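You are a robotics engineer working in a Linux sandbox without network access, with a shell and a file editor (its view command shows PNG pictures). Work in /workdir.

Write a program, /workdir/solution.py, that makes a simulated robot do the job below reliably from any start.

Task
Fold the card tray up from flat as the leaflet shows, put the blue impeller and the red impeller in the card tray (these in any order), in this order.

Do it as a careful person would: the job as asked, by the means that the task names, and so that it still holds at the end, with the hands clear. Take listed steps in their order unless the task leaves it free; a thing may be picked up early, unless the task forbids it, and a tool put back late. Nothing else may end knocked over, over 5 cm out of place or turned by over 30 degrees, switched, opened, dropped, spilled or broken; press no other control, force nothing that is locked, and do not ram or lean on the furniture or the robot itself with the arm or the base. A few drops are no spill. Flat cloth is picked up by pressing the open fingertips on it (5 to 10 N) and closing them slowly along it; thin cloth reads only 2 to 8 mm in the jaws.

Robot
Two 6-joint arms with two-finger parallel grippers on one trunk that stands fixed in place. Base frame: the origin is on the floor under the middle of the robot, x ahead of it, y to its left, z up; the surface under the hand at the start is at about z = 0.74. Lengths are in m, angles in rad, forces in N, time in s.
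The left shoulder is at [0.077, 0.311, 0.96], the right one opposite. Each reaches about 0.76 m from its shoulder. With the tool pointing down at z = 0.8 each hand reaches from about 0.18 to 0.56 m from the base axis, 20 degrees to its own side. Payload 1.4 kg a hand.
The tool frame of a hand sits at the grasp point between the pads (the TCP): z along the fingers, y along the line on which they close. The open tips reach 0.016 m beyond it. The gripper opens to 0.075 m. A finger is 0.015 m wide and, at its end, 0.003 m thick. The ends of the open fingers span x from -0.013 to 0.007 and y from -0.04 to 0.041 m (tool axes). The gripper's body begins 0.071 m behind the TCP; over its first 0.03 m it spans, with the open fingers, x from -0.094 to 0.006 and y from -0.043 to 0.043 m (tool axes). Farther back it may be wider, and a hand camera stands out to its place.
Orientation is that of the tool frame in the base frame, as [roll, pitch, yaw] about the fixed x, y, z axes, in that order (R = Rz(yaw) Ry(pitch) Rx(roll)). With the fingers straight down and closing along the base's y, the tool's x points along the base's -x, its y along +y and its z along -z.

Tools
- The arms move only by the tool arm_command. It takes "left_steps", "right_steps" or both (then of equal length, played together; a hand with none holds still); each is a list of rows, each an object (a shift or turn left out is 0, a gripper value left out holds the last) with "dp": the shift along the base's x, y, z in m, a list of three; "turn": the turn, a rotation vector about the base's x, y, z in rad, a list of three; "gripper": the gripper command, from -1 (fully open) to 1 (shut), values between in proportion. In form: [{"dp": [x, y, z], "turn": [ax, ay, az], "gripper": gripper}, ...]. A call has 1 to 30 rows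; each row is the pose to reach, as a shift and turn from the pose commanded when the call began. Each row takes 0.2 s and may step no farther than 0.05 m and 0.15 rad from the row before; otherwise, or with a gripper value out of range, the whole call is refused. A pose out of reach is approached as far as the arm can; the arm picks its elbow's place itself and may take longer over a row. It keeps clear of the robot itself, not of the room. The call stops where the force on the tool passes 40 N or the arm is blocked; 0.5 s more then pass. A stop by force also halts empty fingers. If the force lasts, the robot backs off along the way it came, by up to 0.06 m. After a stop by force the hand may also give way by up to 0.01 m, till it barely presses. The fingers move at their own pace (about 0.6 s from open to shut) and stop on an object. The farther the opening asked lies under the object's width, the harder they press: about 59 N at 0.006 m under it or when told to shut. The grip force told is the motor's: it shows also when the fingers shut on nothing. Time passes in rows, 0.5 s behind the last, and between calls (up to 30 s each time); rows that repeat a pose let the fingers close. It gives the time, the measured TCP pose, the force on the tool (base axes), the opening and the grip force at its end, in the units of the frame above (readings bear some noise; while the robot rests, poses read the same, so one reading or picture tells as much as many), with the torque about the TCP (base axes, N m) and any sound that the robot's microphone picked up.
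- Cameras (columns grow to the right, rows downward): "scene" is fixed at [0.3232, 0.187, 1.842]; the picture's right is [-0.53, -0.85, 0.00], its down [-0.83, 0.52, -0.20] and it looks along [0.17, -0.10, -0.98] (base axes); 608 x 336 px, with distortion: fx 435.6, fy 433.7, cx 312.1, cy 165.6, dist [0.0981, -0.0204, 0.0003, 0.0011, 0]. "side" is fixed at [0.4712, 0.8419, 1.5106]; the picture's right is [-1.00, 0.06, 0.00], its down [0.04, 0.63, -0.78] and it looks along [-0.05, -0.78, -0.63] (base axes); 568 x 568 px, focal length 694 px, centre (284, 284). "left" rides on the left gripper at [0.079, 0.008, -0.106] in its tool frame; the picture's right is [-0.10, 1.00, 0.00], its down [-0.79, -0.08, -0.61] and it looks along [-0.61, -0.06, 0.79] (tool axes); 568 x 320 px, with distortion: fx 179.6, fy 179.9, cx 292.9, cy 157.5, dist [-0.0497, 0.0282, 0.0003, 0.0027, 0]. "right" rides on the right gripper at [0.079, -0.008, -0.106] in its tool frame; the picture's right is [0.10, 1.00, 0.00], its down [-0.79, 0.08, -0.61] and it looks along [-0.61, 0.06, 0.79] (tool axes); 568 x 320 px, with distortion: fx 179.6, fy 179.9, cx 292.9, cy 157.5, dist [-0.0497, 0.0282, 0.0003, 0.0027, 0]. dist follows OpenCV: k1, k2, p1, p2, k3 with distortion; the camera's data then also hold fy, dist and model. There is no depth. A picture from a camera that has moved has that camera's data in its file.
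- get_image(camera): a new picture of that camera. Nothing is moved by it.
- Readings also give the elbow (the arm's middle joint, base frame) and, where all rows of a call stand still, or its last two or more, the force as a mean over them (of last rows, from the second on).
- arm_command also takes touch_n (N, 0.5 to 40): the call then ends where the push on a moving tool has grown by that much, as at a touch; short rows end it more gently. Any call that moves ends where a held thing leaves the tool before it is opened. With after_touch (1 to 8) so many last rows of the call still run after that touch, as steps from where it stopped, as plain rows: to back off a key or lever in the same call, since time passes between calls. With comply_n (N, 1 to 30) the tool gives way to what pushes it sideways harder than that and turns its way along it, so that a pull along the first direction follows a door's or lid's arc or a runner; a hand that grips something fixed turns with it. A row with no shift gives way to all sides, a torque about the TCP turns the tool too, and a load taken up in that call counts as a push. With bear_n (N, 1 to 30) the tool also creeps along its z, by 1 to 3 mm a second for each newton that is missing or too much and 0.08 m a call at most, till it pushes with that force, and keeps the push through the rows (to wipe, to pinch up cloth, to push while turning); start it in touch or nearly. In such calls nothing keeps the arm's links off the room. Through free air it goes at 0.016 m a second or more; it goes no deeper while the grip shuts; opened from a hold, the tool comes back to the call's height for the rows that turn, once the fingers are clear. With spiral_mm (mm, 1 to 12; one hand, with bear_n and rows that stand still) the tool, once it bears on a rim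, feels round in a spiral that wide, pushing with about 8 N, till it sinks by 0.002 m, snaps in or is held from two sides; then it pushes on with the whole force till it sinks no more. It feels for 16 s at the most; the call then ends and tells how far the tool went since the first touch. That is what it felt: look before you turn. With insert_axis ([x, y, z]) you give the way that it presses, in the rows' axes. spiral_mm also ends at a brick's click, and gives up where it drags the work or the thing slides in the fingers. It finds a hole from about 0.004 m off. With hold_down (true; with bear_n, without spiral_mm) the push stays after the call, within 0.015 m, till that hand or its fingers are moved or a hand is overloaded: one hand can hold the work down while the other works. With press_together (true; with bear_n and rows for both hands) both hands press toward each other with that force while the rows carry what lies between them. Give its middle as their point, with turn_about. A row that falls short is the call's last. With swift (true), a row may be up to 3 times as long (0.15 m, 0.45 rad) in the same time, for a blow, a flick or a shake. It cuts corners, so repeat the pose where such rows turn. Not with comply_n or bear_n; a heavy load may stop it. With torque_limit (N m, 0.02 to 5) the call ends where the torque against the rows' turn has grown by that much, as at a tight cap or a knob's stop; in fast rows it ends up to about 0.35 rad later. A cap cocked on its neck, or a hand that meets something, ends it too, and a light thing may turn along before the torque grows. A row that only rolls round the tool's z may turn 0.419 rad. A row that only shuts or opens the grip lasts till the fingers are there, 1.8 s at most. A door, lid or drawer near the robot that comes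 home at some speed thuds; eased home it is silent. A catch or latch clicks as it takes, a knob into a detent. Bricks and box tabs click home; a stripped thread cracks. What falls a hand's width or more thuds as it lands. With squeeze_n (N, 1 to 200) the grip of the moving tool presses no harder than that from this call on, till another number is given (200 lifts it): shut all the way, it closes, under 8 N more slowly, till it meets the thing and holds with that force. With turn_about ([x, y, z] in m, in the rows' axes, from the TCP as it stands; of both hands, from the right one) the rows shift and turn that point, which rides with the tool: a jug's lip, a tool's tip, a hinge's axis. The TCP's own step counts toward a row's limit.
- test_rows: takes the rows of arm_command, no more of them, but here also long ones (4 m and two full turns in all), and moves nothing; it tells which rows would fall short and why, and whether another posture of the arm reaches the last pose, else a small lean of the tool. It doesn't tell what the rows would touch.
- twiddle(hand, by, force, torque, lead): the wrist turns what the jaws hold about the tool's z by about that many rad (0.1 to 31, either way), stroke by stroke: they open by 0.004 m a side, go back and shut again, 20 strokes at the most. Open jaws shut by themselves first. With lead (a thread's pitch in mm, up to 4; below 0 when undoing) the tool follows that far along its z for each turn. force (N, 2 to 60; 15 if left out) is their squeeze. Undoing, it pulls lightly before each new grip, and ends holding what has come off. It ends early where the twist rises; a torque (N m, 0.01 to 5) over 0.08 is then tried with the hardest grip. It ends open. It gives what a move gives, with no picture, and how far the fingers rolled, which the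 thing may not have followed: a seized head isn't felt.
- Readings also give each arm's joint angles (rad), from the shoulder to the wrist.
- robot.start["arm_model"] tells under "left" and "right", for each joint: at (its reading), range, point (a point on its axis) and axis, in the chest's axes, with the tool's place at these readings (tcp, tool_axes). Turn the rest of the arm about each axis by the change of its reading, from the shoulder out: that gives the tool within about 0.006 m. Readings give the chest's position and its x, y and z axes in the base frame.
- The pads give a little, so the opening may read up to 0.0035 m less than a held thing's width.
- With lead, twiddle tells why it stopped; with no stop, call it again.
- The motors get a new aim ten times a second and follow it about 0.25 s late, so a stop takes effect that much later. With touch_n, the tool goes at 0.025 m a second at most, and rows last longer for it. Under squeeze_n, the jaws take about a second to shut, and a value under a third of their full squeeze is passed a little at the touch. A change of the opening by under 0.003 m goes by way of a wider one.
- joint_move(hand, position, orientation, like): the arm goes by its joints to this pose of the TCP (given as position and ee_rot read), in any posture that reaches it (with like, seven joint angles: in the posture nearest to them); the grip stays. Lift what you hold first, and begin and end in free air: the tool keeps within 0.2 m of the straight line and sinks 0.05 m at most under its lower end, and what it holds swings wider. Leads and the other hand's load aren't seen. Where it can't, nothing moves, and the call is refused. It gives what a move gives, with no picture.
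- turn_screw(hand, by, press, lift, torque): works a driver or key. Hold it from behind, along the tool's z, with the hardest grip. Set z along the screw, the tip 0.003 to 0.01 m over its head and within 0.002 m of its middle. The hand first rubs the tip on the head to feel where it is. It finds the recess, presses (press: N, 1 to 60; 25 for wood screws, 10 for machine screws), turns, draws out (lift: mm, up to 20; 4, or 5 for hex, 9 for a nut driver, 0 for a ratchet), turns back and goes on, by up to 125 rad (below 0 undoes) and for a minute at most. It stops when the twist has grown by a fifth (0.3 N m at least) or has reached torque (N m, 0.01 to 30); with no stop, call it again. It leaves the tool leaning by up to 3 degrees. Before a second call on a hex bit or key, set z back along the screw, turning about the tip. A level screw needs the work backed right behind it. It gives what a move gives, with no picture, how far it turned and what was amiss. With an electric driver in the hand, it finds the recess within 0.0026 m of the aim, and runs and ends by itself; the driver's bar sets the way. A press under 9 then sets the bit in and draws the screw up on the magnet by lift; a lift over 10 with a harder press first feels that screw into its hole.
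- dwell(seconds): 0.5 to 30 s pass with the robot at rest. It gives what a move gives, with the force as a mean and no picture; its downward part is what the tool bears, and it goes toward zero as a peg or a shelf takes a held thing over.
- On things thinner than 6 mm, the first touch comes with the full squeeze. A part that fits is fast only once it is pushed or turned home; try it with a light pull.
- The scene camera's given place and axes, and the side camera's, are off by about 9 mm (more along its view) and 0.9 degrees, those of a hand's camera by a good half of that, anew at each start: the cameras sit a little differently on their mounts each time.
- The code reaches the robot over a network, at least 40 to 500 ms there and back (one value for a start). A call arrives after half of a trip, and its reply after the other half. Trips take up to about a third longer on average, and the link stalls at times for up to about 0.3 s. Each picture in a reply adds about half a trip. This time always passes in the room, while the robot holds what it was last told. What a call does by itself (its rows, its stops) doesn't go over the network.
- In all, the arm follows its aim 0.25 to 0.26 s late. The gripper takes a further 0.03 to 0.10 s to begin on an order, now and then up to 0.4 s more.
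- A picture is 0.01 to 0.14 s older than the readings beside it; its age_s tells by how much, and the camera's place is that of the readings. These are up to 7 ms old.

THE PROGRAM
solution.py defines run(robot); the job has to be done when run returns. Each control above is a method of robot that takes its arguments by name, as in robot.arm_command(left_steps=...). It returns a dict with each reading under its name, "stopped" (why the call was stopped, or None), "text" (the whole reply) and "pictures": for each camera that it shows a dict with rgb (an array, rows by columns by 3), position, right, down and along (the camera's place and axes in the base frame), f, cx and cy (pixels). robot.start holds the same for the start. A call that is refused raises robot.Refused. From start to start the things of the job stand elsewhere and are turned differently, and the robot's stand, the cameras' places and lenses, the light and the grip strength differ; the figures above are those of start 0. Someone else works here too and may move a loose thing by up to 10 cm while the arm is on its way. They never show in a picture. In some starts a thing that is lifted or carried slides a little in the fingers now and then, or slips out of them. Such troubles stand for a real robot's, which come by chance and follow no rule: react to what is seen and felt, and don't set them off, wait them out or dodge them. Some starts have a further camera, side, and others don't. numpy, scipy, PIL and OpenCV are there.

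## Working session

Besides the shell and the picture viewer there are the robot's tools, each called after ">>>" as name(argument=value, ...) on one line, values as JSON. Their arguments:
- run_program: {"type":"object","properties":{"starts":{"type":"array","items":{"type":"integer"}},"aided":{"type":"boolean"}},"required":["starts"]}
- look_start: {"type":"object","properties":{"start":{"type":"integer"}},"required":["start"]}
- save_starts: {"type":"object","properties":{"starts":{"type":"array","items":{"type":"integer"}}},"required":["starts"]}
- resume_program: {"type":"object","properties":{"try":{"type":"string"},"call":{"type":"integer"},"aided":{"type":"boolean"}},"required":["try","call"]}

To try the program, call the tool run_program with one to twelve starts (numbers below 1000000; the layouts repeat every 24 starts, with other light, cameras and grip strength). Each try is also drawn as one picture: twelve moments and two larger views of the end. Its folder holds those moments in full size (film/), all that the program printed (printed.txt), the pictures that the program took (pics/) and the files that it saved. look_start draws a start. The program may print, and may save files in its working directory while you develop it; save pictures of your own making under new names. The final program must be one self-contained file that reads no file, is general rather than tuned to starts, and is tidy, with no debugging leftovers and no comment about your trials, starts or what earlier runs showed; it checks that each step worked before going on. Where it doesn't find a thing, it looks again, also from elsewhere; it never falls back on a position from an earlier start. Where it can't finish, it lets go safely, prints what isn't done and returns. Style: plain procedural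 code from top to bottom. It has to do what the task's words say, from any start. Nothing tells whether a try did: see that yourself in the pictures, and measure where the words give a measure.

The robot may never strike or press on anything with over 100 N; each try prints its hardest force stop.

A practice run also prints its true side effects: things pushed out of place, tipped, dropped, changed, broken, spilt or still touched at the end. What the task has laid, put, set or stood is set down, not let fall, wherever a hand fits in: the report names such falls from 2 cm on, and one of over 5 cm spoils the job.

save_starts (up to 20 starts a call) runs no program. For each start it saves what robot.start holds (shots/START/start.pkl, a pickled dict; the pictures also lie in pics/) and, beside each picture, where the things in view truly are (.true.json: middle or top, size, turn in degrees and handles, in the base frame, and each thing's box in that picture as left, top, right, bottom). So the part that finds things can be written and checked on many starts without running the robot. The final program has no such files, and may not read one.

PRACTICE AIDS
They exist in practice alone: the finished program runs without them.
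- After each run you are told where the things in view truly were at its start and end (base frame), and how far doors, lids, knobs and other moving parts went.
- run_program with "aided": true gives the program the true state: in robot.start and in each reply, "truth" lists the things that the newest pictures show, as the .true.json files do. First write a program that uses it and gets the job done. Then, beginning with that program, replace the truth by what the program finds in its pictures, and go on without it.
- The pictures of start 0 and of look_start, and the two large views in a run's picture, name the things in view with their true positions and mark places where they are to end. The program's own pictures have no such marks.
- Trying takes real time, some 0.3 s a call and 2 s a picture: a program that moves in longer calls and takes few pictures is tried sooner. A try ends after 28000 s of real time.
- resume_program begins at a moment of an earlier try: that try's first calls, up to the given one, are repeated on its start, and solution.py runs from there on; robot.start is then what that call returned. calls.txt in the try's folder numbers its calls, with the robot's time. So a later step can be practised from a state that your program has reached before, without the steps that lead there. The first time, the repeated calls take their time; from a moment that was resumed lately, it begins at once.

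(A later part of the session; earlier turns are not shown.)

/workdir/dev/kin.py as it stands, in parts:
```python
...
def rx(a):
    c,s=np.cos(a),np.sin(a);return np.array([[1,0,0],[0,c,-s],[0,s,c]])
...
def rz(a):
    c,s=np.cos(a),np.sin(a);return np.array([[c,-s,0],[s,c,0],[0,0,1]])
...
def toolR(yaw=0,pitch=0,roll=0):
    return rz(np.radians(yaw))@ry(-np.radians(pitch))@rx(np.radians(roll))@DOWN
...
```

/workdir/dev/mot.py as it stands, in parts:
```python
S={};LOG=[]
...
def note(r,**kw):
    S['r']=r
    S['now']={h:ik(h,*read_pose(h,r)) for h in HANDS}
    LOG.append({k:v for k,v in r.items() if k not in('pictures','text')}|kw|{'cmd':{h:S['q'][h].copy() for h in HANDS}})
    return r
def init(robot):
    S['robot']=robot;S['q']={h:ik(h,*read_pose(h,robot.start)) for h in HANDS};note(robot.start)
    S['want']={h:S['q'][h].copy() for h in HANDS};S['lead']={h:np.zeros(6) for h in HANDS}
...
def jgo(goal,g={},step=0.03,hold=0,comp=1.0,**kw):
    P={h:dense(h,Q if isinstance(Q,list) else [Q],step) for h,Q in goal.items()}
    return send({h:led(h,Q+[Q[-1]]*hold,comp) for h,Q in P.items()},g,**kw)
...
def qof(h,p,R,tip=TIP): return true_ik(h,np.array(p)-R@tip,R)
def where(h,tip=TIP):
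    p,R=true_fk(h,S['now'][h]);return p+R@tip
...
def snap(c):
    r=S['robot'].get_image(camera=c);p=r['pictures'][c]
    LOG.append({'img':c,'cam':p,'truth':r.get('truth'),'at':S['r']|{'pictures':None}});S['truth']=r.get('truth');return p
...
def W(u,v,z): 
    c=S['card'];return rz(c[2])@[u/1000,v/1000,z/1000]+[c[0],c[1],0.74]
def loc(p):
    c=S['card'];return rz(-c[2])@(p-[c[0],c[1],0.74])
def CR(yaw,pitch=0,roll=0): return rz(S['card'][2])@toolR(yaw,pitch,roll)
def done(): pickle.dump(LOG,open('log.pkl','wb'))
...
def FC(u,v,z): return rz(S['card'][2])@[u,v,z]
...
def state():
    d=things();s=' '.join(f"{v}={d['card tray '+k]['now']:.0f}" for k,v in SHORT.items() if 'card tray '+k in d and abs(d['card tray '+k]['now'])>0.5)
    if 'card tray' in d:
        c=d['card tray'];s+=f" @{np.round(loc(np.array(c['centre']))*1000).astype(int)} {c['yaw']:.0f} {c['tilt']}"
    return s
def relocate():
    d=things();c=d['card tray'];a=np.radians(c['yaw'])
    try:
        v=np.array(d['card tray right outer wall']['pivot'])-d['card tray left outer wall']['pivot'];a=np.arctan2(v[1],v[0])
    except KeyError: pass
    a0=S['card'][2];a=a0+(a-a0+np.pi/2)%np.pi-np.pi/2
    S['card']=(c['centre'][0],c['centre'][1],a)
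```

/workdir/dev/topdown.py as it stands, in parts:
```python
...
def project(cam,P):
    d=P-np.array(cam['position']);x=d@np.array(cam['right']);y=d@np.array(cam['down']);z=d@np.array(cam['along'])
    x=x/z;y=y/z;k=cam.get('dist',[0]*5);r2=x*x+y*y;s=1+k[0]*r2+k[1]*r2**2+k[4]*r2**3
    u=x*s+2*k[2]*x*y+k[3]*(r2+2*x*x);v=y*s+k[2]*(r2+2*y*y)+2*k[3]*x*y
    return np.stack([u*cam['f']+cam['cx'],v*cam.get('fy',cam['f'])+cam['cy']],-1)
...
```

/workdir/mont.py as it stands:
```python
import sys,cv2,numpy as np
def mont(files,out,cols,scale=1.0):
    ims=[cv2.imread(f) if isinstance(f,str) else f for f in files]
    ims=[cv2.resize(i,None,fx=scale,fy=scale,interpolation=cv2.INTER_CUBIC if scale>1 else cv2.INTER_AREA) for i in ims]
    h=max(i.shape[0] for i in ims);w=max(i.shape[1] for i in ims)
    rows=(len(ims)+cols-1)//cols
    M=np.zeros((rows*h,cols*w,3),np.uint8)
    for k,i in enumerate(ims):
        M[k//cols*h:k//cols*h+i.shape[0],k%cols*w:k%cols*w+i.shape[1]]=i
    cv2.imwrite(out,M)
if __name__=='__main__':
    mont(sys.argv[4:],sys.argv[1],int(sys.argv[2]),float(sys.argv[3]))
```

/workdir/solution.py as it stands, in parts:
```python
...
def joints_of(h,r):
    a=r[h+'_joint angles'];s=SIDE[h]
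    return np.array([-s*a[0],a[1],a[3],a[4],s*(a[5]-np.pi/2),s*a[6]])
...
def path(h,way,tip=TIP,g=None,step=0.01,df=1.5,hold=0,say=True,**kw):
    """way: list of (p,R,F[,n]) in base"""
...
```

View /workdir/v/a.png

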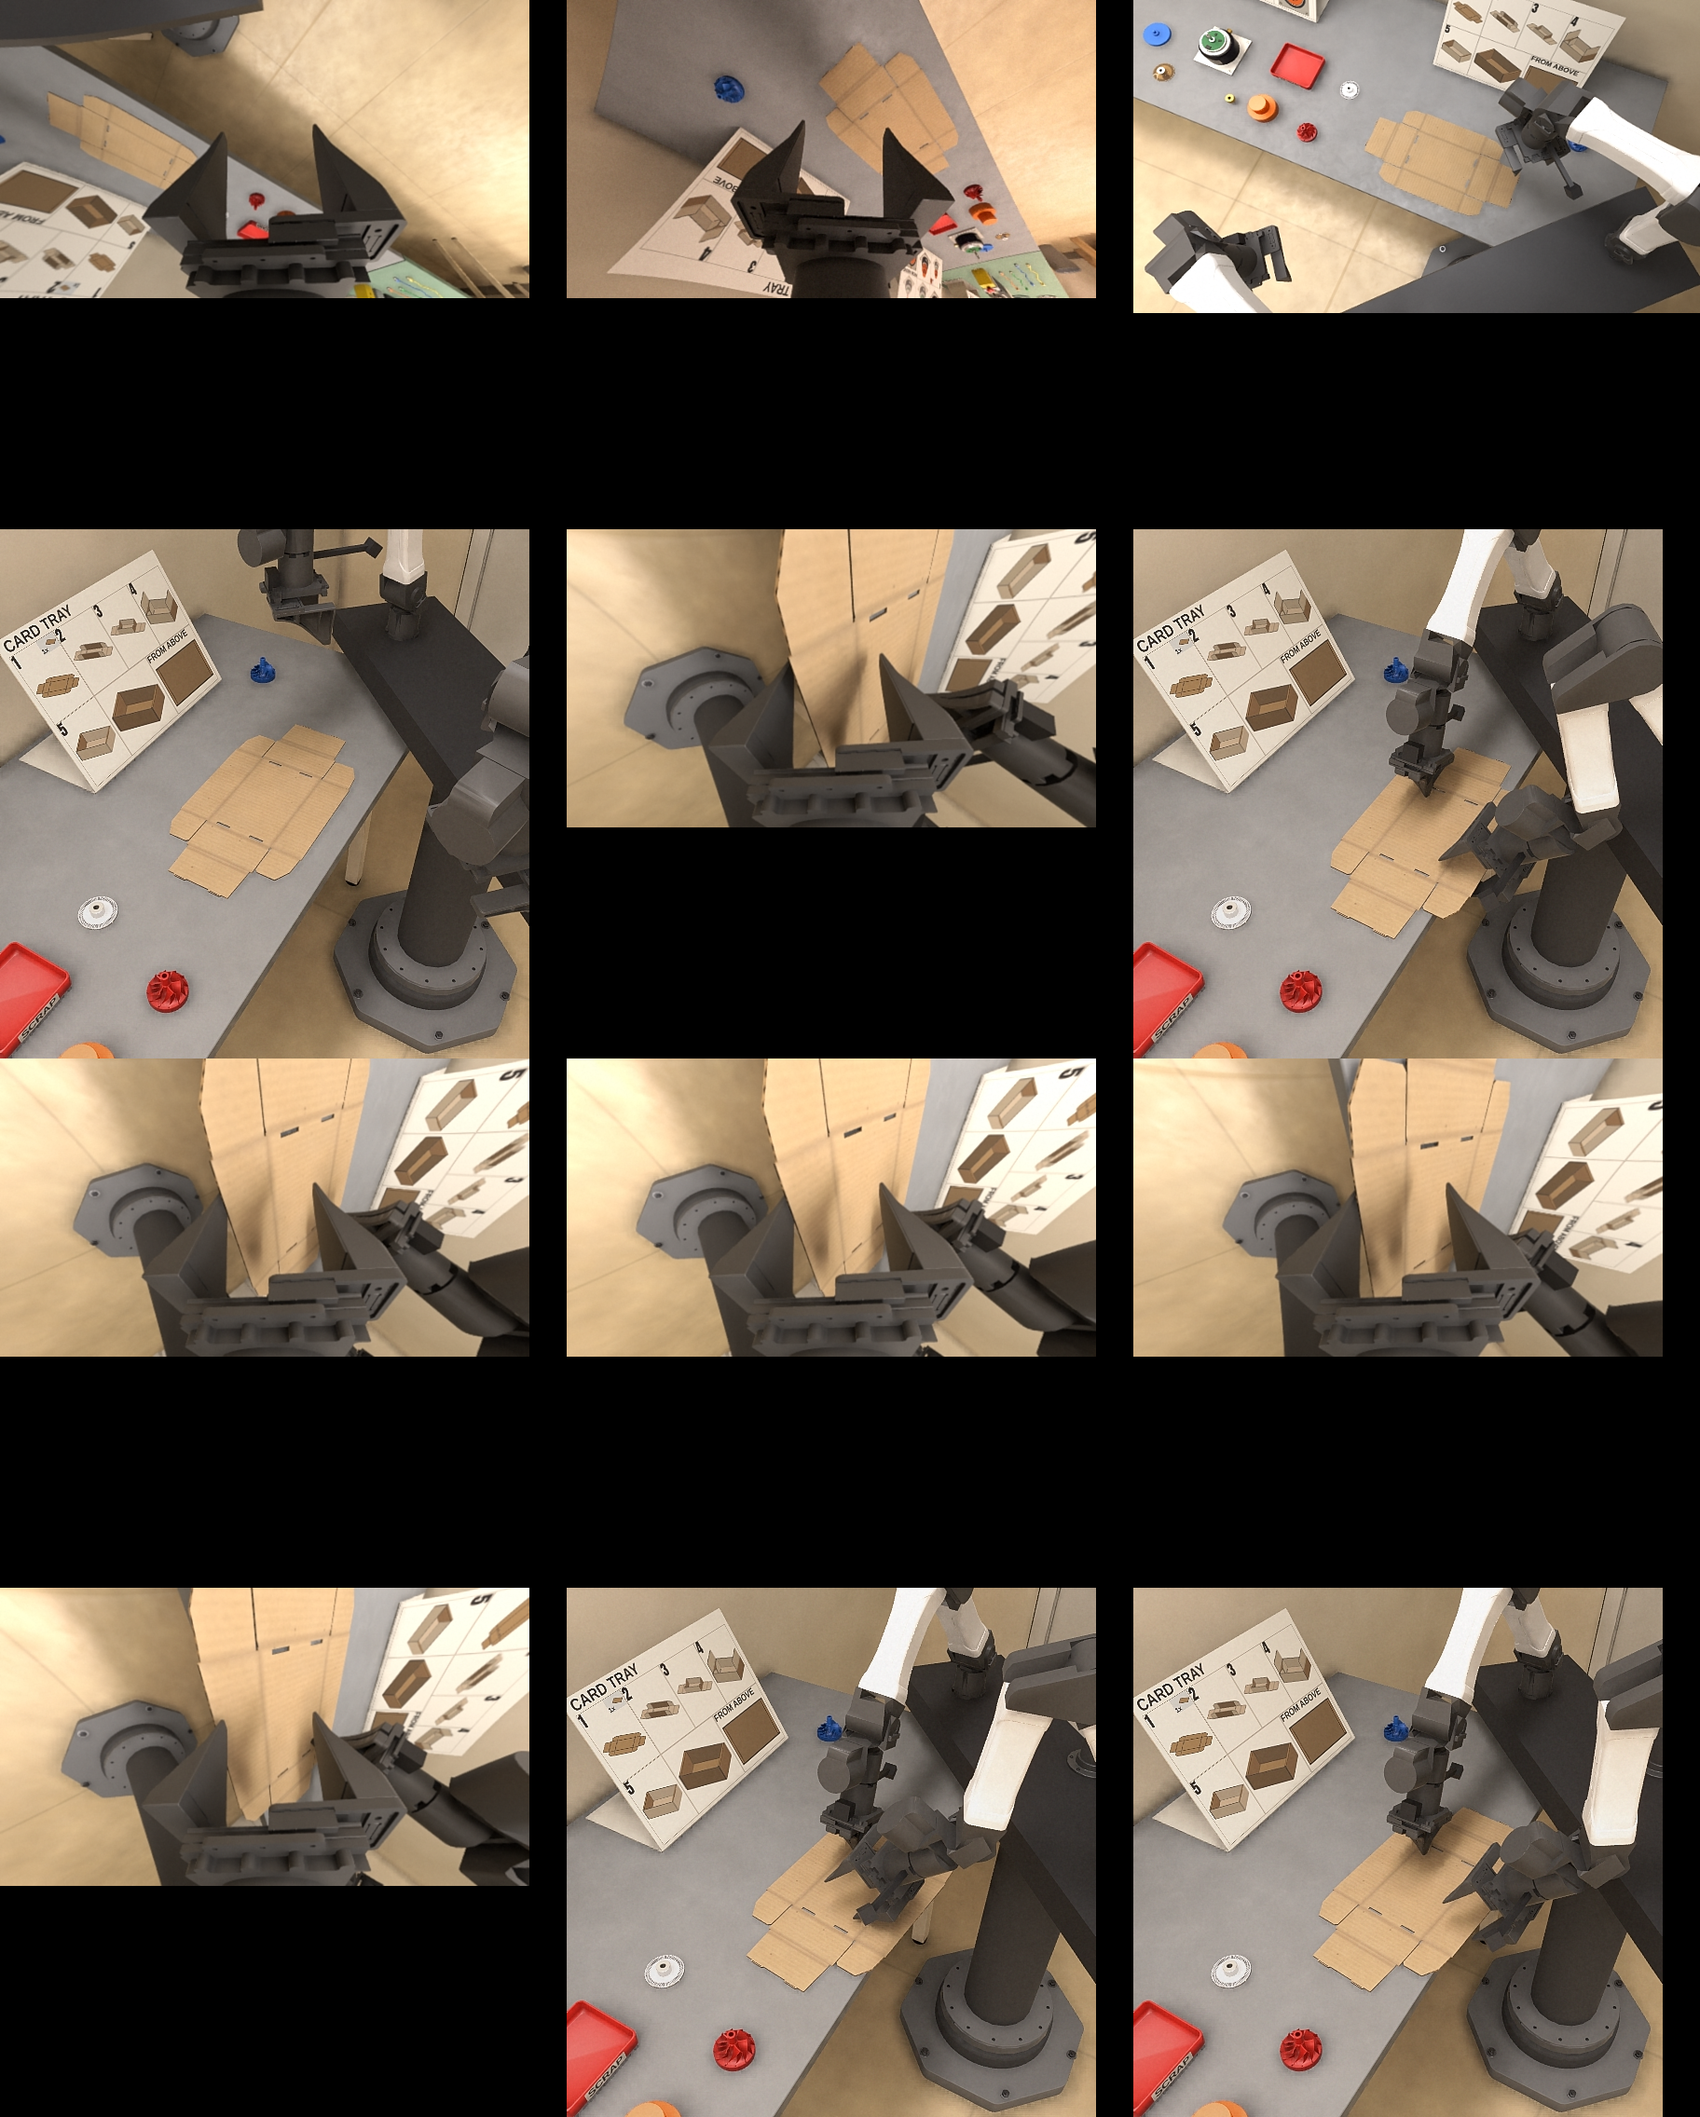

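```bash
cd /workdir/dev; cat > /tmp/t.py <<'E'
import sys;sys.path.insert(0,'/workdir')
from solution import *
L=pickle.load(open('/workdir/runs/009_start3/log.pkl','rb'))
for l in L:
    if 'clock' in l and 27<l['clock']<64:
        q=joints_of('left',l);d={x['name']:x for x in l['truth']}
        print('%.0f'%l['clock'],np.round((l['cmd']['left']-q)*1000),np.round(q,2),l['left_ft_force'],l['left_wrist_torque'],d.get('card tray back wall',{}).get('now'),l['stopped'])
E
python3 /tmp/t.py
```

```text
28 [-3. -1. -7. -5.  7.  6.] [-0.32  0.7   2.85 -1.23 -0.35 -1.88] [-1.3, 0.4, -2.9] [-0.04, -0.06, -0.07] 0.0 None
30 [ -4. -20.   5.  17.   7.   4.] [-0.32  0.63  2.87 -1.18 -0.35 -1.88] [0.0, -0.6, -2.1] [-0.04, -0.02, 0.04] 0.0 None
31 [  1. -14.   3.  12.  -5.  -6.] [-0.31  0.57  2.88 -1.13 -0.36 -1.89] [-0.7, -1.1, -2.2] [0.02, -0.03, 0.02] 0.0 None
32 [  1. -10.   2.   9.  -7.  -8.] [-0.31  0.5   2.89 -1.08 -0.36 -1.89] [0.0, -1.9, -2.8] [0.0, -0.08, 0.04] 0.0 None
33 [  0. -14.   0.   7.  -3.  -2.] [-0.31  0.44  2.9  -1.02 -0.36 -1.89] [0.4, -0.2, -3.7] [-0.04, -0.03, -0.04] 2.2 None
34 [ -6. -15. -14. -18.   3.   3.] [-0.32  0.39  2.89 -0.93 -0.35 -1.88] [-0.6, 1.0, -3.9] [-0.01, -0.05, 0.01] 3.4 None
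35 [ -6. -20. -15. -28.  -4.   1.] [-0.32  0.34  2.88 -0.86 -0.34 -1.87] [-0.7, 0.0, -2.8] [0.03, -0.04, 0.0] 6.1 None
36 [ -7. -23. -17. -38. -11.  -1.] [-0.33  0.3   2.86 -0.79 -0.32 -1.86] [-1.3, 2.4, -3.5] [0.02, -0.16, -0.05] 7.6 None
38 [  1.   2.   2. -33. -16. -11.] [-0.32  0.37  2.88 -0.9  -0.34 -1.88] [0.5, 1.1, 1.6] [0.02, 0.04, 0.02] 3.4 None
39 [ -3.  14.   4. -22.  -5.  -9.] [-0.3   0.44  2.89 -1.   -0.36 -1.89] [1.0, -0.1, 2.1] [0.04, 0.07, 0.0] 1.0 None
40 [ -1.  16.  -7. -18.  -5.  -7.] [-0.31  0.57  2.87 -1.12 -0.36 -1.89] [-1.5, -0.7, 1.8] [0.0, 0.05, -0.01] 1.0 None
41 [-6.  6. -6. -6.  9.  7.] [-0.32  0.63  2.86 -1.18 -0.36 -1.89] [-0.8, 1.1, 1.6] [0.02, 0.06, -0.03] 1.0 None
44 [ -7. -18. -13. -36.  -2.   3.] [-0.33  0.3   2.86 -0.8  -0.33 -1.87] [1.2, 0.4, -6.1] [-0.03, -0.15, -0.01] 8.2 None
46 [-12. -23. -26. -56. -20.   0.] [-0.35  0.26  2.82 -0.69 -0.3  -1.85] [-0.7, 3.5, -5.4] [0.01, -0.14, -0.05] 9.0 None
47 [-15. -19. -30. -82. -54.  -0.] [-0.37  0.25  2.77 -0.61 -0.24 -1.83] [-2.4, 6.1, -2.3] [0.03, -0.11, -0.19] 9.1 None
49 [-27.  -2. -32. -79. -82.   3.] [-0.39  0.3   2.72 -0.6  -0.2  -1.82] [-1.8, 7.0, -0.6] [0.1, -0.1, -0.19] 9.5 None
51 [ -5. -24.  -2. -58. -51.  -8.] [-0.36  0.25  2.79 -0.67 -0.27 -1.85] [1.0, -0.2, -2.1] [0.11, 0.02, 0.03] 8.8 None
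52 [  4.   9.   5.  -9. -11.  -7.] [-0.33  0.3   2.86 -0.84 -0.34 -1.87] [0.0, -0.6, 1.7] [0.0, 0.06, 0.02] 0.4 None
54 [ 2. 22. -3.  4.  1. -5.] [-0.31  0.38  2.89 -0.97 -0.36 -1.89] [-3.1, 0.3, 5.9] [0.1, 0.29, 0.07] -0.2 None
55 [  5.  52. -26.  40.   7.  -8.] [-0.31  0.47  2.92 -1.13 -0.37 -1.89] [-11.1, 5.5, 22.1] [0.41, 1.08, 0.09] -8.9 None
60 [-6. 12. -9.  8.  7.  7.] [-0.41  0.28  2.69 -0.68 -0.29 -1.82] [-1.1, 1.5, 1.4] [0.0, -0.04, -0.02] -0.1 None
62 [ -1.   9. -11.  -5.   4.   3.] [-0.43  0.35  2.64 -0.7  -0.27 -1.8 ] [-1.8, 0.7, 1.6] [0.02, 0.02, -0.05] -0.1 None
63 [ -3.  10.  -8. -10.   5.   4.] [-0.45  0.42  2.6  -0.73 -0.26 -1.79] [-0.4, 0.3, 1.5] [0.01, 0.01, -0.01] -0.1 None
```

```bash
cd /workdir/dev; cat > e7.py <<'E'
def gap(h): return S['r'][h+'_finger_gap']
def gcmd(mm): return 1-2*mm/75
def run(robot):
    init(robot);S['card']=(0.452,0.013,np.radians(-89.6))
    try:
        h='right';U=20;P=10
        R=CR(180,P);print(R)
        sg=1 if (rz(-S['card'][2])@R)[1,1]>0 else -1
        def RR(a): return rz(S['card'][2])@rx(-np.radians(a))@toolR(180,P)
        tA=lambda: np.array([-0.001,sg*(gap(h)/2+0.001),0.016])
        tB=lambda: np.array([-0.001,-sg*(gap(h)/2),0.016])
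        def say(): print('      gap %.1f f %.1f'%(gap(h)*1000,S['r'][h+'_finger_force']),'B',np.round(loc(where(h,tB()))*1000,1))
        jgo({h:qof(h,W(U,-50,50),RR(-3),tA())},{h:-1})
        for sq,N,top in ((8,18,20),(14,28,20),(14,28,50)):
            print('== squeeze',sq,'press',N);relocate()
            path(h,[(W(U,-51,12),RR(-4),Z),(W(U,-51,3),RR(-4),FC(0,0,-8),3)],tA(),df=3);say()
            a=tA()
            path(h,[(W(U,-51,3),RR(-4),FC(0,0,-N),4)],a,df=4,g=1,squeeze_n=sq,hold=3);say()
            if N==18:snap(h)
            for ang in (0,4,8,14,20,30,40,50):
                if ang>top:break
                v=-119.5+gap(h)*1000+1
                path(h,[(W(U,v,3),RR(ang),FC(0,0,-N),2)],tA());say()
            snap(h)
            if top>30:snap('side')
            path(h,[(W(U,v,3),RR(top),FC(0,0,-8),2)],tA(),g=-1,df=10,hold=2);say()
            path(h,[(W(U,-50,70),RR(0),Z)],tA(),df=10,step=0.02);say()
        note(robot.dwell(seconds=5));print(state())
    finally: done()
E
cat kin.py mot.py e7.py > ../solution.py
cat > /tmp/t.py <<'E'
import sys;sys.path.insert(0,'/workdir')
from solution import *
S['card']=(0.452,0.013,np.radians(-89.6))
for a in (0,20,40,50):
    R=rz(S['card'][2])@rx(-np.radians(a))@toolR(180,10);print(R[:,1],R[:,2]);print(qof('right',W(20,-55,3),R,np.array([0,-0.033,0.016])))
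E
python3 /tmp/t.py
```

```text
[-1.    -0.007  0.   ] [-0.0012  0.1736 -0.9848]
[0.7696 0.7985 1.6079 0.5977 0.1842 0.8124]
[-0.9397 -0.0066  0.342 ] [-0.338   0.1713 -0.9254]
[0.672  1.0635 1.094  1.1362 0.4152 0.9161]
[-0.766  -0.0053  0.6428] [-0.6342  0.1692 -0.7544]Traceback (most recent call last):
  File "/tmp/t.py", line 5, in <module>
    R=rz(S['card'][2])@rx(-np.radians(a))@toolR(180,10);print(R[:,1],R[:,2]);print(qof('right',W(20,-55,3),R,np.array([0,-0.033,0.016])))
                                                                                   ~~~^^^^^^^^^^^^^^^^^^^^^^^^^^^^^^^^^^^^^^^^^^^^^^^^^^
  File "/workdir/solution.py", line 107, in qof
    def qof(h,p,R,tip=TIP): return true_ik(h,np.array(p)-R@tip,R)
                                   ~~~~~~~^^^^^^^^^^^^^^^^^^^^^^^
  File "/workdir/solution.py", line 60, in true_ik
    if q is None: raise ValueError(f'reach {h} {p}')
                  ^^^^^^^^^^^^^^^^^^^^^^^^^^^^^^^^^^
ValueError: reach right [ 0.382  -0.0103  0.7763]
```

```bash
cd /workdir/dev; sed -i 's/U=20;P=10/U=40;P=20/; s/(14,28,50)/(10,22,40)/' e7.py; cat kin.py mot.py e7.py > ../solution.py; sed -i 's/180,10/180,20/; s/W(20/W(40/; s/(0,20,40,50)/(0,20,30,40)/' /tmp/t.py; python3 /tmp/t.py
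```

```text
[-1.    -0.007  0.   ] [-0.0024  0.342  -0.9397]
[0.6733 0.6759 1.8506 0.3748 0.3298 0.8857]
[-0.9397 -0.0066  0.342 ] [-0.3238  0.3398 -0.883 ]
[0.58   0.9129 1.3898 0.915  0.5428 0.9692]
[-0.866 -0.006  0.5  ] [-0.4722  0.3387 -0.8138]
[0.5424 1.096  1.0758 1.2257 0.6289 1.0308]
[-0.766  -0.0053  0.6428] [-0.6064  0.3378 -0.7198]Traceback (most recent call last):
  File "/tmp/t.py", line 5, in <module>
    R=rz(S['card'][2])@rx(-np.radians(a))@toolR(180,20);print(R[:,1],R[:,2]);print(qof('right',W(40,-55,3),R,np.array([0,-0.033,0.016])))
                                                                                   ~~~^^^^^^^^^^^^^^^^^^^^^^^^^^^^^^^^^^^^^^^^^^^^^^^^^^
  File "/workdir/solution.py", line 107, in qof
    def qof(h,p,R,tip=TIP): return true_ik(h,np.array(p)-R@tip,R)
                                   ~~~~~~~^^^^^^^^^^^^^^^^^^^^^^^
  File "/workdir/solution.py", line 62, in true_ik
    if (q<LOW).any() or (q>HIGH).any(): raise ValueError(f'limit {h} {p} {q}')
                                        ^^^^^^^^^^^^^^^^^^^^^^^^^^^^^^^^^^^^^^
ValueError: limit right [ 0.3817 -0.033   0.7757] [0.5109 1.3879 0.5629 1.6407 0.7009 1.1046]
```

```bash
cd /workdir/dev; sed -i 's/(10,22,40)/(5,12,30)/' e7.py; cat kin.py mot.py e7.py > ../solution.py
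```

```text
(no output)
```

>>> run_program(starts=[16], aided=true)

```text
start 16: the program ran to its end; ended at 55 s after 34 calls; force stops 0; side effects: none; picture: runs/010_start16/film.png
truly, at the start (base frame, m): card tray middle [0.452, 0.013, 0.741], turned 90.0 degrees; blue impeller middle [0.731, -0.324, 0.763], turned 85.0 degrees; card tray inside top [0.448, 0.013, 0.743], turned 90.0 degrees; red impeller middle [0.301, 0.288, 0.763], turned 134.0 degrees; card tray right back ear middle [0.362, 0.135, 0.741], turned to 0.0 degrees (shut 90.0, open 0.0); card tray right wall top middle [0.451, 0.173, 0.741], turned to 0.0 degrees (shut 90.0, open 0.0); card tray right outer wall middle [0.451, 0.141, 0.741], turned to 0.0 degrees (shut 90.0, open 0.0); card tray right inner wall middle [0.45, 0.205, 0.741], turned to 0.0 degrees (shut 90.0, open 0.0); card tray back wall middle [0.361, 0.013, 0.741], turned to 0.0 degrees (shut 90.0, open 0.0); card tray right front ear middle [0.54, 0.136, 0.741], turned to 0.0 degrees (shut 90.0, open 0.0); new disc middle [0.46, 0.39, 0.748], turned -82.0 degrees; card tray left back ear middle [0.363, -0.11, 0.741], turned to 0.0 degrees (shut 90.0, open 0.0); card tray front wall middle [0.542, 0.014, 0.741], turned to 0.0 degrees (shut 90.0, open 0.0); card tray left outer wall middle [0.453, -0.114, 0.741], turned to 0.0 degrees (shut 90.0, open 0.0); card tray left wall top middle [0.453, -0.147, 0.741], turned to 0.0 degrees (shut 90.0, open 0.0); card tray left inner wall middle [0.453, -0.178, 0.741], turned to 0.0 degrees (shut 90.0, open 0.0)
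truly, at the end (base frame, m): card tray middle [0.428, 0.01, 0.742], turned 87.0 degrees; blue impeller middle [0.731, -0.324, 0.763], turned 85.0 degrees; card tray inside top [0.424, 0.01, 0.743], turned 87.0 degrees; red impeller middle [0.301, 0.288, 0.763], turned 134.0 degrees; card tray back wall middle [0.338, 0.015, 0.744], turned to 5.7 degrees (shut 90.0, open 0.0); card tray left back ear middle [0.332, -0.107, 0.744], turned to 0.1 degrees (shut 90.0, open 0.0); card tray left outer wall middle [0.421, -0.117, 0.742], turned to 0.0 degrees (shut 90.0, open 0.0); card tray left wall top middle [0.419, -0.15, 0.742], turned to 0.0 degrees (shut 90.0, open 0.0); card tray left inner wall middle [0.417, -0.181, 0.742], turned to -0.0 degrees (shut 90.0, open 0.0); card tray right back ear middle [0.346, 0.137, 0.744], turned to 0.2 degrees (shut 90.0, open 0.0); card tray front wall middle [0.519, 0.005, 0.742], turned to -0.0 degrees (shut 90.0, open 0.0); card tray left front ear middle [0.51, -0.117, 0.742], turned to 0.0 degrees (shut 90.0, open 0.0); card tray right outer wall middle [0.435, 0.137, 0.742], turned to 0.2 degrees (shut 90.0, open 0.0); card tray right wall top middle [0.437, 0.17, 0.742], turned to -0.0 degrees (shut 90.0, open 0.0); card tray right front ear middle [0.524, 0.127, 0.742], turned to 0.0 degrees (shut 90.0, open 0.0); card tray right inner wall middle [0.439, 0.201, 0.742], turned to -0.0 degrees (shut 90.0, open 0.0)
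truly, parts that move: card tray right back ear turns from 90 (shut) to 0 (open) degrees: 0 at the start, 0 to 0.2 on the way, 0.2 at the end; card tray right wall top turns from 90 (shut) to 0 (open) degrees: 0 at the start, 0 to 0 on the way, -0 at the end; card tray right outer wall turns from 90 (shut) to 0 (open) degrees: 0 at the start, 0 to 0.3 on the way, 0.2 at the end; card tray right inner wall turns from 90 (shut) to 0 (open) degrees: 0 at the start, 0 to 0 on the way, -0 at the end; card tray back wall turns from 90 (shut) to 0 (open) degrees: 0 at the start, 0 to 22.6 on the way, 5.7 at the end; card tray right front ear turns from 90 (shut) to 0 (open) degrees: 0 at the start, 0 to 0 on the way, 0 at the end; card tray left back ear turns from 90 (shut) to 0 (open) degrees: 0 at the start, 0 to 0.1 on the way, 0.1 at the end; card tray front wall turns from 90 (shut) to 0 (open) degrees: 0 at the start, 0 to 0 on the way, -0 at the end
f 12.2 B [  51.8 -134.    -5.3]
r t25 want [ 40.  -58.5   3. ] is [ 54.9 -70.4  -4.3] F [ -0.5  -0.6 -28.2] B=2 @[ 0 -5  2] 89 0
      gap 59.7 f 10.7 B [  53.5 -131.2   -2.5]
r t26 want [ 40.  -58.8   3. ] is [ 54.2 -69.9  -4.3] F [ -0.5  -0.7 -27.2] B=6 @[ 0 -5  1] 89 0
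      gap 59.7 f 10.5 B [  52.8 -130.3    1.5]
r t27 want [ 40.  -58.8   3. ] is [ 54.1 -69.1  -4.1] F [ -0.2  -0.9 -24.8] B=10 @[ 0 -5  1] 89 0
      gap 59.4 f 9.0 B [  52.6 -128.9    5.1]
r t28 want [ 40.  -59.1   3. ] is [ 53.2 -66.4  -3.5] F [ -0.6  -0.5 -25.9] B=17 @[ 0 -5  1] 89 0
      gap 58.6 f 11.4 B [  51.9 -124.3   12.1]
r t29 want [ 40.  -59.9   3. ] is [ 52.6 -64.6  -1.7] F [ -0.6  -0.2 -24. ] B=23 @[ 0 -5  1] 89 0
      gap 58.3 f 10.2 B [  51.3 -120.5   18.5]
r t31 want [ 40.  -59.9   3. ] is [ 47.9 -69.9   7.4] F [-1.4  0.9 -8.9] B=5 @[ 0 -5  2] 89 0
      gap 74.5 f 0.1 B [  46.5 -132.3   32.9]
r t33 want [ 40. -50.  70.] is [ 41.2 -51.5  67.4] F [ 0.6 -0.4  2.2] B=5 @[ 0 -5  1] 89 0
      gap 75.1 f 0.0 B [  41.1 -127.3   67.5]
== squeeze 5 press 12
r t35 want [ 40. -51.   3.] is [ 46.2 -55.9   5.3] F [ -2.4   3.2 -16.4] B=5 @[0 0 1] 89 0
      gap 74.8 f 0.0 B [  45.4 -131.8    1.7]
r t37 want [ 40. -51.   3.] is [ 47.  -59.    3.8] F [ -2.1   3.  -19.7] B=5 @[ 1 -4  2] 88 0
      gap 59.7 f 6.9 B [  45.9 -127.2    1.2]
r t38 want [ 40.  -58.8   3. ] is [ 48.3 -64.5   3.6] F [ -1.7   0.7 -15.4] B=8 @[ 1 -4  2] 88 0
      gap 59.7 f 5.7 B [  47.2 -125.2    4.7]
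r t39 want [ 40.  -58.8   3. ] is [ 47.9 -63.8   3.6] F [ -1.8   0.4 -14.6] B=12 @[ 1 -4  1] 88 0
      gap 59.4 f 5.0 B [  46.8 -124.2    8.7]
r t40 want [ 40.  -59.1   3. ] is [ 48.  -63.5   3.8] F [ -1.3  -0.1 -12.2] B=16 @[ 1 -4  1] 88 0
      gap 59.4 f 3.9 B [  47.  -123.3   12.6]
r t41 want [ 40.  -59.1   3. ] is [ 47.8 -62.8   3.7] F [ -1.1  -0.1 -11.2] B=20 @[ 1 -4  1] 88 0
      gap 59.4 f 4.6 B [  47.2 -121.3   18.7]
r t43 want [ 40.  -59.1   3. ] is [ 48.  -58.    1.4] F [ -1.   -0.5 -10.9] B=6 @[ 1 -6  2] 88 0
      gap 44.7 f 0.0 B [  47.2 -107.9   19.4]
r t45 want [ 40.  -73.8   3. ] is [ 45.5 -57.8  -6.1] F [-0.9 -1.7 -9.3] B=6 @[  2 -14   2] 86 0
      gap 0.0 f 5.9 B [ 45.6 -78.6   4.4]
r t47 want [ 40.  -73.8   3. ] is [  45.4 -102.7   24.4] F [ -0.2   4.1 -10.2] B=6 @[  2 -14   2] 86 0
      gap 73.9 f 0.1 B [  44.  -133.2   47. ]
r t49 want [ 40. -50.  70.] is [ 41.3 -51.9  68.5] F [ 0.7 -0.6  2.5] B=6 @[  2 -12   2] 87 0
      gap 75.1 f 0.0 B [  41.  -127.4   68.3]
B=6 @[  2 -12   2] 87 0
```

```bash
cd /workdir; d=$(ls -d runs/* | tail -1); cut -c1-150 $d/printed.txt | head -60; ls $d/pics | grep png
```

```text
[[ 0.0066 -1.     -0.0024]
 [-0.9397 -0.007   0.342 ]
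 [-0.342   0.     -0.9397]]
== squeeze 8 press 18
r t7 want [ 40. -51.   3.] is [ 44.2 -55.3   5.9] F [ -2.    2.9 -15.6]  @[0 0 1] 90 0
      gap 74.8 f 0.3 B [  43.3 -131.1    1.8]
r t9 want [ 40. -51.   3.] is [ 49.1 -60.9   1.1] F [ -1.7   2.6 -24.7]  @[ 0 -4  2] 90 0
      gap 57.4 f 5.8 B [  47.8 -128.    -0.6]
r t10 want [ 40.  -61.1   3. ] is [ 47.9 -67.4   2.3] F [ -1.3   0.3 -20.2] B=3 @[ 0 -4  2] 90 0
      gap 57.7 f 6.0 B [  46.9 -125.9    3.3]
r t11 want [ 40.  -60.8   3. ] is [ 47.3 -65.8   2.5] F [ -1.3   0.2 -19.5] B=7 @[ 0 -4  1] 90 0
      gap 57.4 f 5.7 B [  46.4 -124.1    7.4]
r t12 want [ 40.  -61.1   3. ] is [ 47.  -65.5   2.7] F [ -1.1   0.  -18.6] B=11 @[ 0 -4  1] 90 0
      gap 57.4 f 5.6 B [  46.1 -123.2   11.6]
r t14 want [ 40.  -61.1   3. ] is [ 47.6 -57.8   0.9] F [ -1.   -0.7 -17.7]  @[ 0 -5  2] 90 0
      gap 39.7 f 0.0 B [  47.2 -106.    12.5]
r t15 want [ 40.  -78.8   3. ] is [ 46.1 -59.4   0.5] F [ -1.6  -1.7 -17.3]  @[ 1 -7  2] 90 0
      gap 20.0 f 0.0 B [ 46.  -89.    9.1]
r t17 want [ 40.  -78.8   3. ] is [ 45.8 -92.8  13.9] F [ -1.3   1.3 -11.7]  @[ 1 -7  2] 89 0
      gap 74.2 f 0.0 B [  45.3 -136.9   33.1]
r t18 want [ 40. -50.  70.] is [ 40.1 -48.   69.3] F [-0.1  0.2 -0.2]  @[ 1 -7  1] 90 0
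      gap 75.1 f 0.0 B [  39.9 -123.7   69.3]
== squeeze 14 press 28
r t21 want [ 40. -51.   3.] is [ 47.  -55.2   5.4] F [ -2.3   3.1 -16.1]  @[0 0 1] 90 0
      gap 74.8 f 0.2 B [  45.7 -131.1    1.8]
r t24 want [ 40. -51.   3.] is [ 53.5 -65.7  -4.6] F [ -0.7   1.3 -32.4]  @[ 0 -5  2] 89 0
      gap 60.0 f 12.2 B [  51.8 -134.    -5.3]
r t25 want [ 40.  -58.5   3. ] is [ 54.9 -70.4  -4.3] F [ -0.5  -0.6 -28.2] B=2 @[ 0 -5  2] 89 0
      gap 59.7 f 10.7 B [  53.5 -131.2   -2.5]
r t26 want [ 40.  -58.8   3. ] is [ 54.2 -69.9  -4.3] F [ -0.5  -0.7 -27.2] B=6 @[ 0 -5  1] 89 0
      gap 59.7 f 10.5 B [  52.8 -130.3    1.5]
r t27 want [ 40.  -58.8   3. ] is [ 54.1 -69.1  -4.1] F [ -0.2  -0.9 -24.8] B=10 @[ 0 -5  1] 89 0
      gap 59.4 f 9.0 B [  52.6 -128.9    5.1]
r t28 want [ 40.  -59.1   3. ] is [ 53.2 -66.4  -3.5] F [ -0.6  -0.5 -25.9] B=17 @[ 0 -5  1] 89 0
      gap 58.6 f 11.4 B [  51.9 -124.3   12.1]
r t29 want [ 40.  -59.9   3. ] is [ 52.6 -64.6  -1.7] F [ -0.6  -0.2 -24. ] B=23 @[ 0 -5  1] 89 0
      gap 58.3 f 10.2 B [  51.3 -120.5   18.5]
r t31 want [ 40.  -59.9   3. ] is [ 47.9 -69.9   7.4] F [-1.4  0.9 -8.9] B=5 @[ 0 -5  2] 89 0
      gap 74.5 f 0.1 B [  46.5 -132.3   32.9]
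r t33 want [ 40. -50.  70.] is [ 41.2 -51.5  67.4] F [ 0.6 -0.4  2.2] B=5 @[ 0 -5  1] 89 0
      gap 75.1 f 0.0 B [  41.1 -127.3   67.5]
== squeeze 5 press 12
r t35 want [ 40. -51.   3.] is [ 46.2 -55.9   5.3] F [ -2.4   3.2 -16.4] B=5 @[0 0 1] 89 0
      gap 74.8 f 0.0 B [  45.4 -131.8    1.7]
r t37 want [ 40. -51.   3.] is [ 47.  -59.    3.8] F [ -2.1   3.  -19.7] B=5 @[ 1 -4  2] 88 0
      gap 59.7 f 6.9 B [  45.9 -127.2    1.2]
r t38 want [ 40.  -58.8   3. ] is [ 48.3 -64.5   3.6] F [ -1.7   0.7 -15.4] B=8 @[ 1 -4  2] 88 0
      gap 59.7 f 5.7 B [  47.2 -125.2    4.7]
r t39 want [ 40.  -58.8   3. ] is [ 47.9 -63.8   3.6] F [ -1.8   0.4 -14.6] B=12 @[ 1 -4  1] 88 0
      gap 59.4 f 5.0 B [  46.8 -124.2    8.7]
r t40 want [ 40.  -59.1   3. ] is [ 48.  -63.5   3.8] F [ -1.3  -0.1 -12.2] B=16 @[ 1 -4  1] 88 0
      gap 59.4 f 3.9 B [  47.  -123.3   12.6]
r t41 want [ 40.  -59.1   3. ] is [ 47.8 -62.8   3.7] F [ -1.1  -0.1 -11.2] B=20 @[ 1 -4  1] 88 0
      gap 59.4 f 4.6 B [  47.2 -121.3   18.7]
r t43 want [ 40.  -59.1   3. ] is [ 48.  -58.    1.4] F [ -1.   -0.5 -10.9] B=6 @[ 1 -6  2] 88 0
      gap 44.7 f 0.0 B [  47.2 -107.9   19.4]
r t45 want [ 40.  -73.8   3. ] is [ 45.5 -57.8  -6.1] F [-0.9 -1.7 -9.3] B=6 @[  2 -14   2] 86 0
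      gap 0.0 f 5.9 B [ 45.6 -78.6   4.4]
r t47 want [ 40.  -73.8   3. ] is [  45.4 -102.7   24.4] F [ -0.2   4.1 -10.2] B=6 @[  2 -14   2] 86 0
      gap 73.9 f 0.1 B [  44.  -133.2   47. ]
000_left.png
000_right.png
000_scene.png
000_side.png
005_right.png
012_right.png
025_right.png
039_right.png
```

```bash
cd /workdir; cat > /tmp/t.py <<'E'
import json,glob,pickle,numpy as np,cv2,sys
sys.path.insert(0,'dev');sys.path.insert(0,'.')
from topdown import project
from mont import mont
ims=[]
for s in range(24):
    d={}
    for f in glob.glob(f'shots/{s}/pics/*.true.json'):
        for t in json.load(open(f))['things']: d[t['name']]=t
    c=d['card tray']
    print(s,c['centre'][:2],c['yaw'],'red',d.get('red impeller',{}).get('centre',[0,0])[:2],'blue',d.get('blue impeller',{}).get('centre',[0,0])[:2],'leaf',d.get('leaflet',{}).get('centre',[0,0])[:2],d.get('leaflet',{}).get('yaw'))
    st=pickle.load(open(f'shots/{s}/start.pkl','rb'));cam=st['pictures']['side']
    X,Y=np.meshgrid(np.arange(0.85,0.1,-0.003),np.arange(0.45,-0.5,-0.003),indexing='ij')
    uv=project(cam,np.stack([X,Y,0*X+0.74],-1)).astype(np.float32)
    im=cv2.remap(cam['rgb'][...,::-1].copy(),uv[...,0],uv[...,1],cv2.INTER_LINEAR)
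    px=lambda x,y:(int((0.45-y)/0.003),int((0.85-x)/0.003))
    for x in np.arange(0.2,0.9,0.1):
        for y in np.arange(-0.4,0.45,0.1): cv2.circle(im,px(x,y),1,(0,255,255),-1)
    cv2.circle(im,px(0.4,0),3,(0,0,255),-1)
    cv2.rectangle(im,px(0.34,-0.24),px(0.46,0.2),(0,255,0),1)
    cv2.putText(im,str(s),(5,25),0,1,(0,255,0),2)
    ims.append(im)
mont(ims,'v/a.png',6)
E
python3 /tmp/t.py
```

```text
0 [0.408, 0.009] -102.0 red [0.606, 0.317] blue [0.457, -0.286] leaf [0, 0] None
1 [0.511, 0.163] -76.0 red [0.337, 0.317] blue [0.79, -0.288] leaf [0, 0] None
2 [0.47, 0.018] -141.0 red [0.617, 0.165] blue [0.4, -0.407] leaf [0, 0] None
3 [0.434, -0.007] 45.0 red [0.66, 0.321] blue [0.337, -0.393] leaf [0.646, -0.318] -135.0
4 [0.446, -0.001] -103.0 red [0.335, 0.263] blue [0.395, -0.302] leaf [0, 0] None
5 [0.419, -0.032] 30.0 red [0.659, 0.3] blue [0.515, -0.348] leaf [0, 0] None
6 [0.503, 0.127] -57.0 red [0.377, 0.34] blue [0.586, -0.259] leaf [0, 0] None
7 [0.369, -0.153] -134.0 red [0.73, 0.29] blue [0.44, -0.363] leaf [0, 0] None
8 [0.421, -0.155] 23.0 red [0.594, 0.25] blue [0.351, -0.408] leaf [0, 0] None
9 [0.488, -0.079] 38.0 red [0.478, 0.1] blue [0.358, -0.311] leaf [0, 0] None
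10 [0.389, 0.047] 87.0 red [0.279, 0.24] blue [0.616, -0.308] leaf [0, 0] None
11 [0.446, 0.008] 23.0 red [0.599, 0.264] blue [0.381, -0.26] leaf [0, 0] None
12 [0.477, -0.06] -78.0 red [0.344, 0.274] blue [0.53, -0.318] leaf [0, 0] None
13 [0.445, -0.006] -123.0 red [0.601, 0.207] blue [0.297, -0.379] leaf [0.647, -0.239] -146.0
14 [0.482, 0.01] -131.0 red [0.744, 0.315] blue [0.483, -0.455] leaf [0, 0] None
15 [0.442, -0.092] -93.0 red [0.328, 0.302] blue [0.607, -0.235] leaf [0, 0] None
16 [0.452, 0.013] 90.0 red [0.301, 0.288] blue [0.731, -0.324] leaf [0, 0] None
17 [0.395, -0.074] -111.0 red [0.581, 0.302] blue [0.283, -0.308] leaf [0.673, -0.277] -138.0
18 [0.465, -0.081] -101.0 red [0.602, 0.221] blue [0.463, -0.419] leaf [0, 0] None
19 [0.402, -0.048] 16.0 red [0.642, 0.224] blue [0.248, -0.28] leaf [0.683, -0.223] -125.0
20 [0.482, 0.004] 34.0 red [0.654, 0.272] blue [0.47, -0.383] leaf [0.728, -0.141] -123.0
21 [0.496, 0.022] -147.0 red [0.621, 0.252] blue [0.317, -0.255] leaf [0.704, -0.213] -137.0
22 [0.47, -0.105] 24.0 red [0.638, 0.167] blue [0.432, -0.331] leaf [0, 0] None
23 [0.466, 0.061] -166.0 red [0.68, 0.333] blue [0.566, -0.395] leaf [0, 0] None
```

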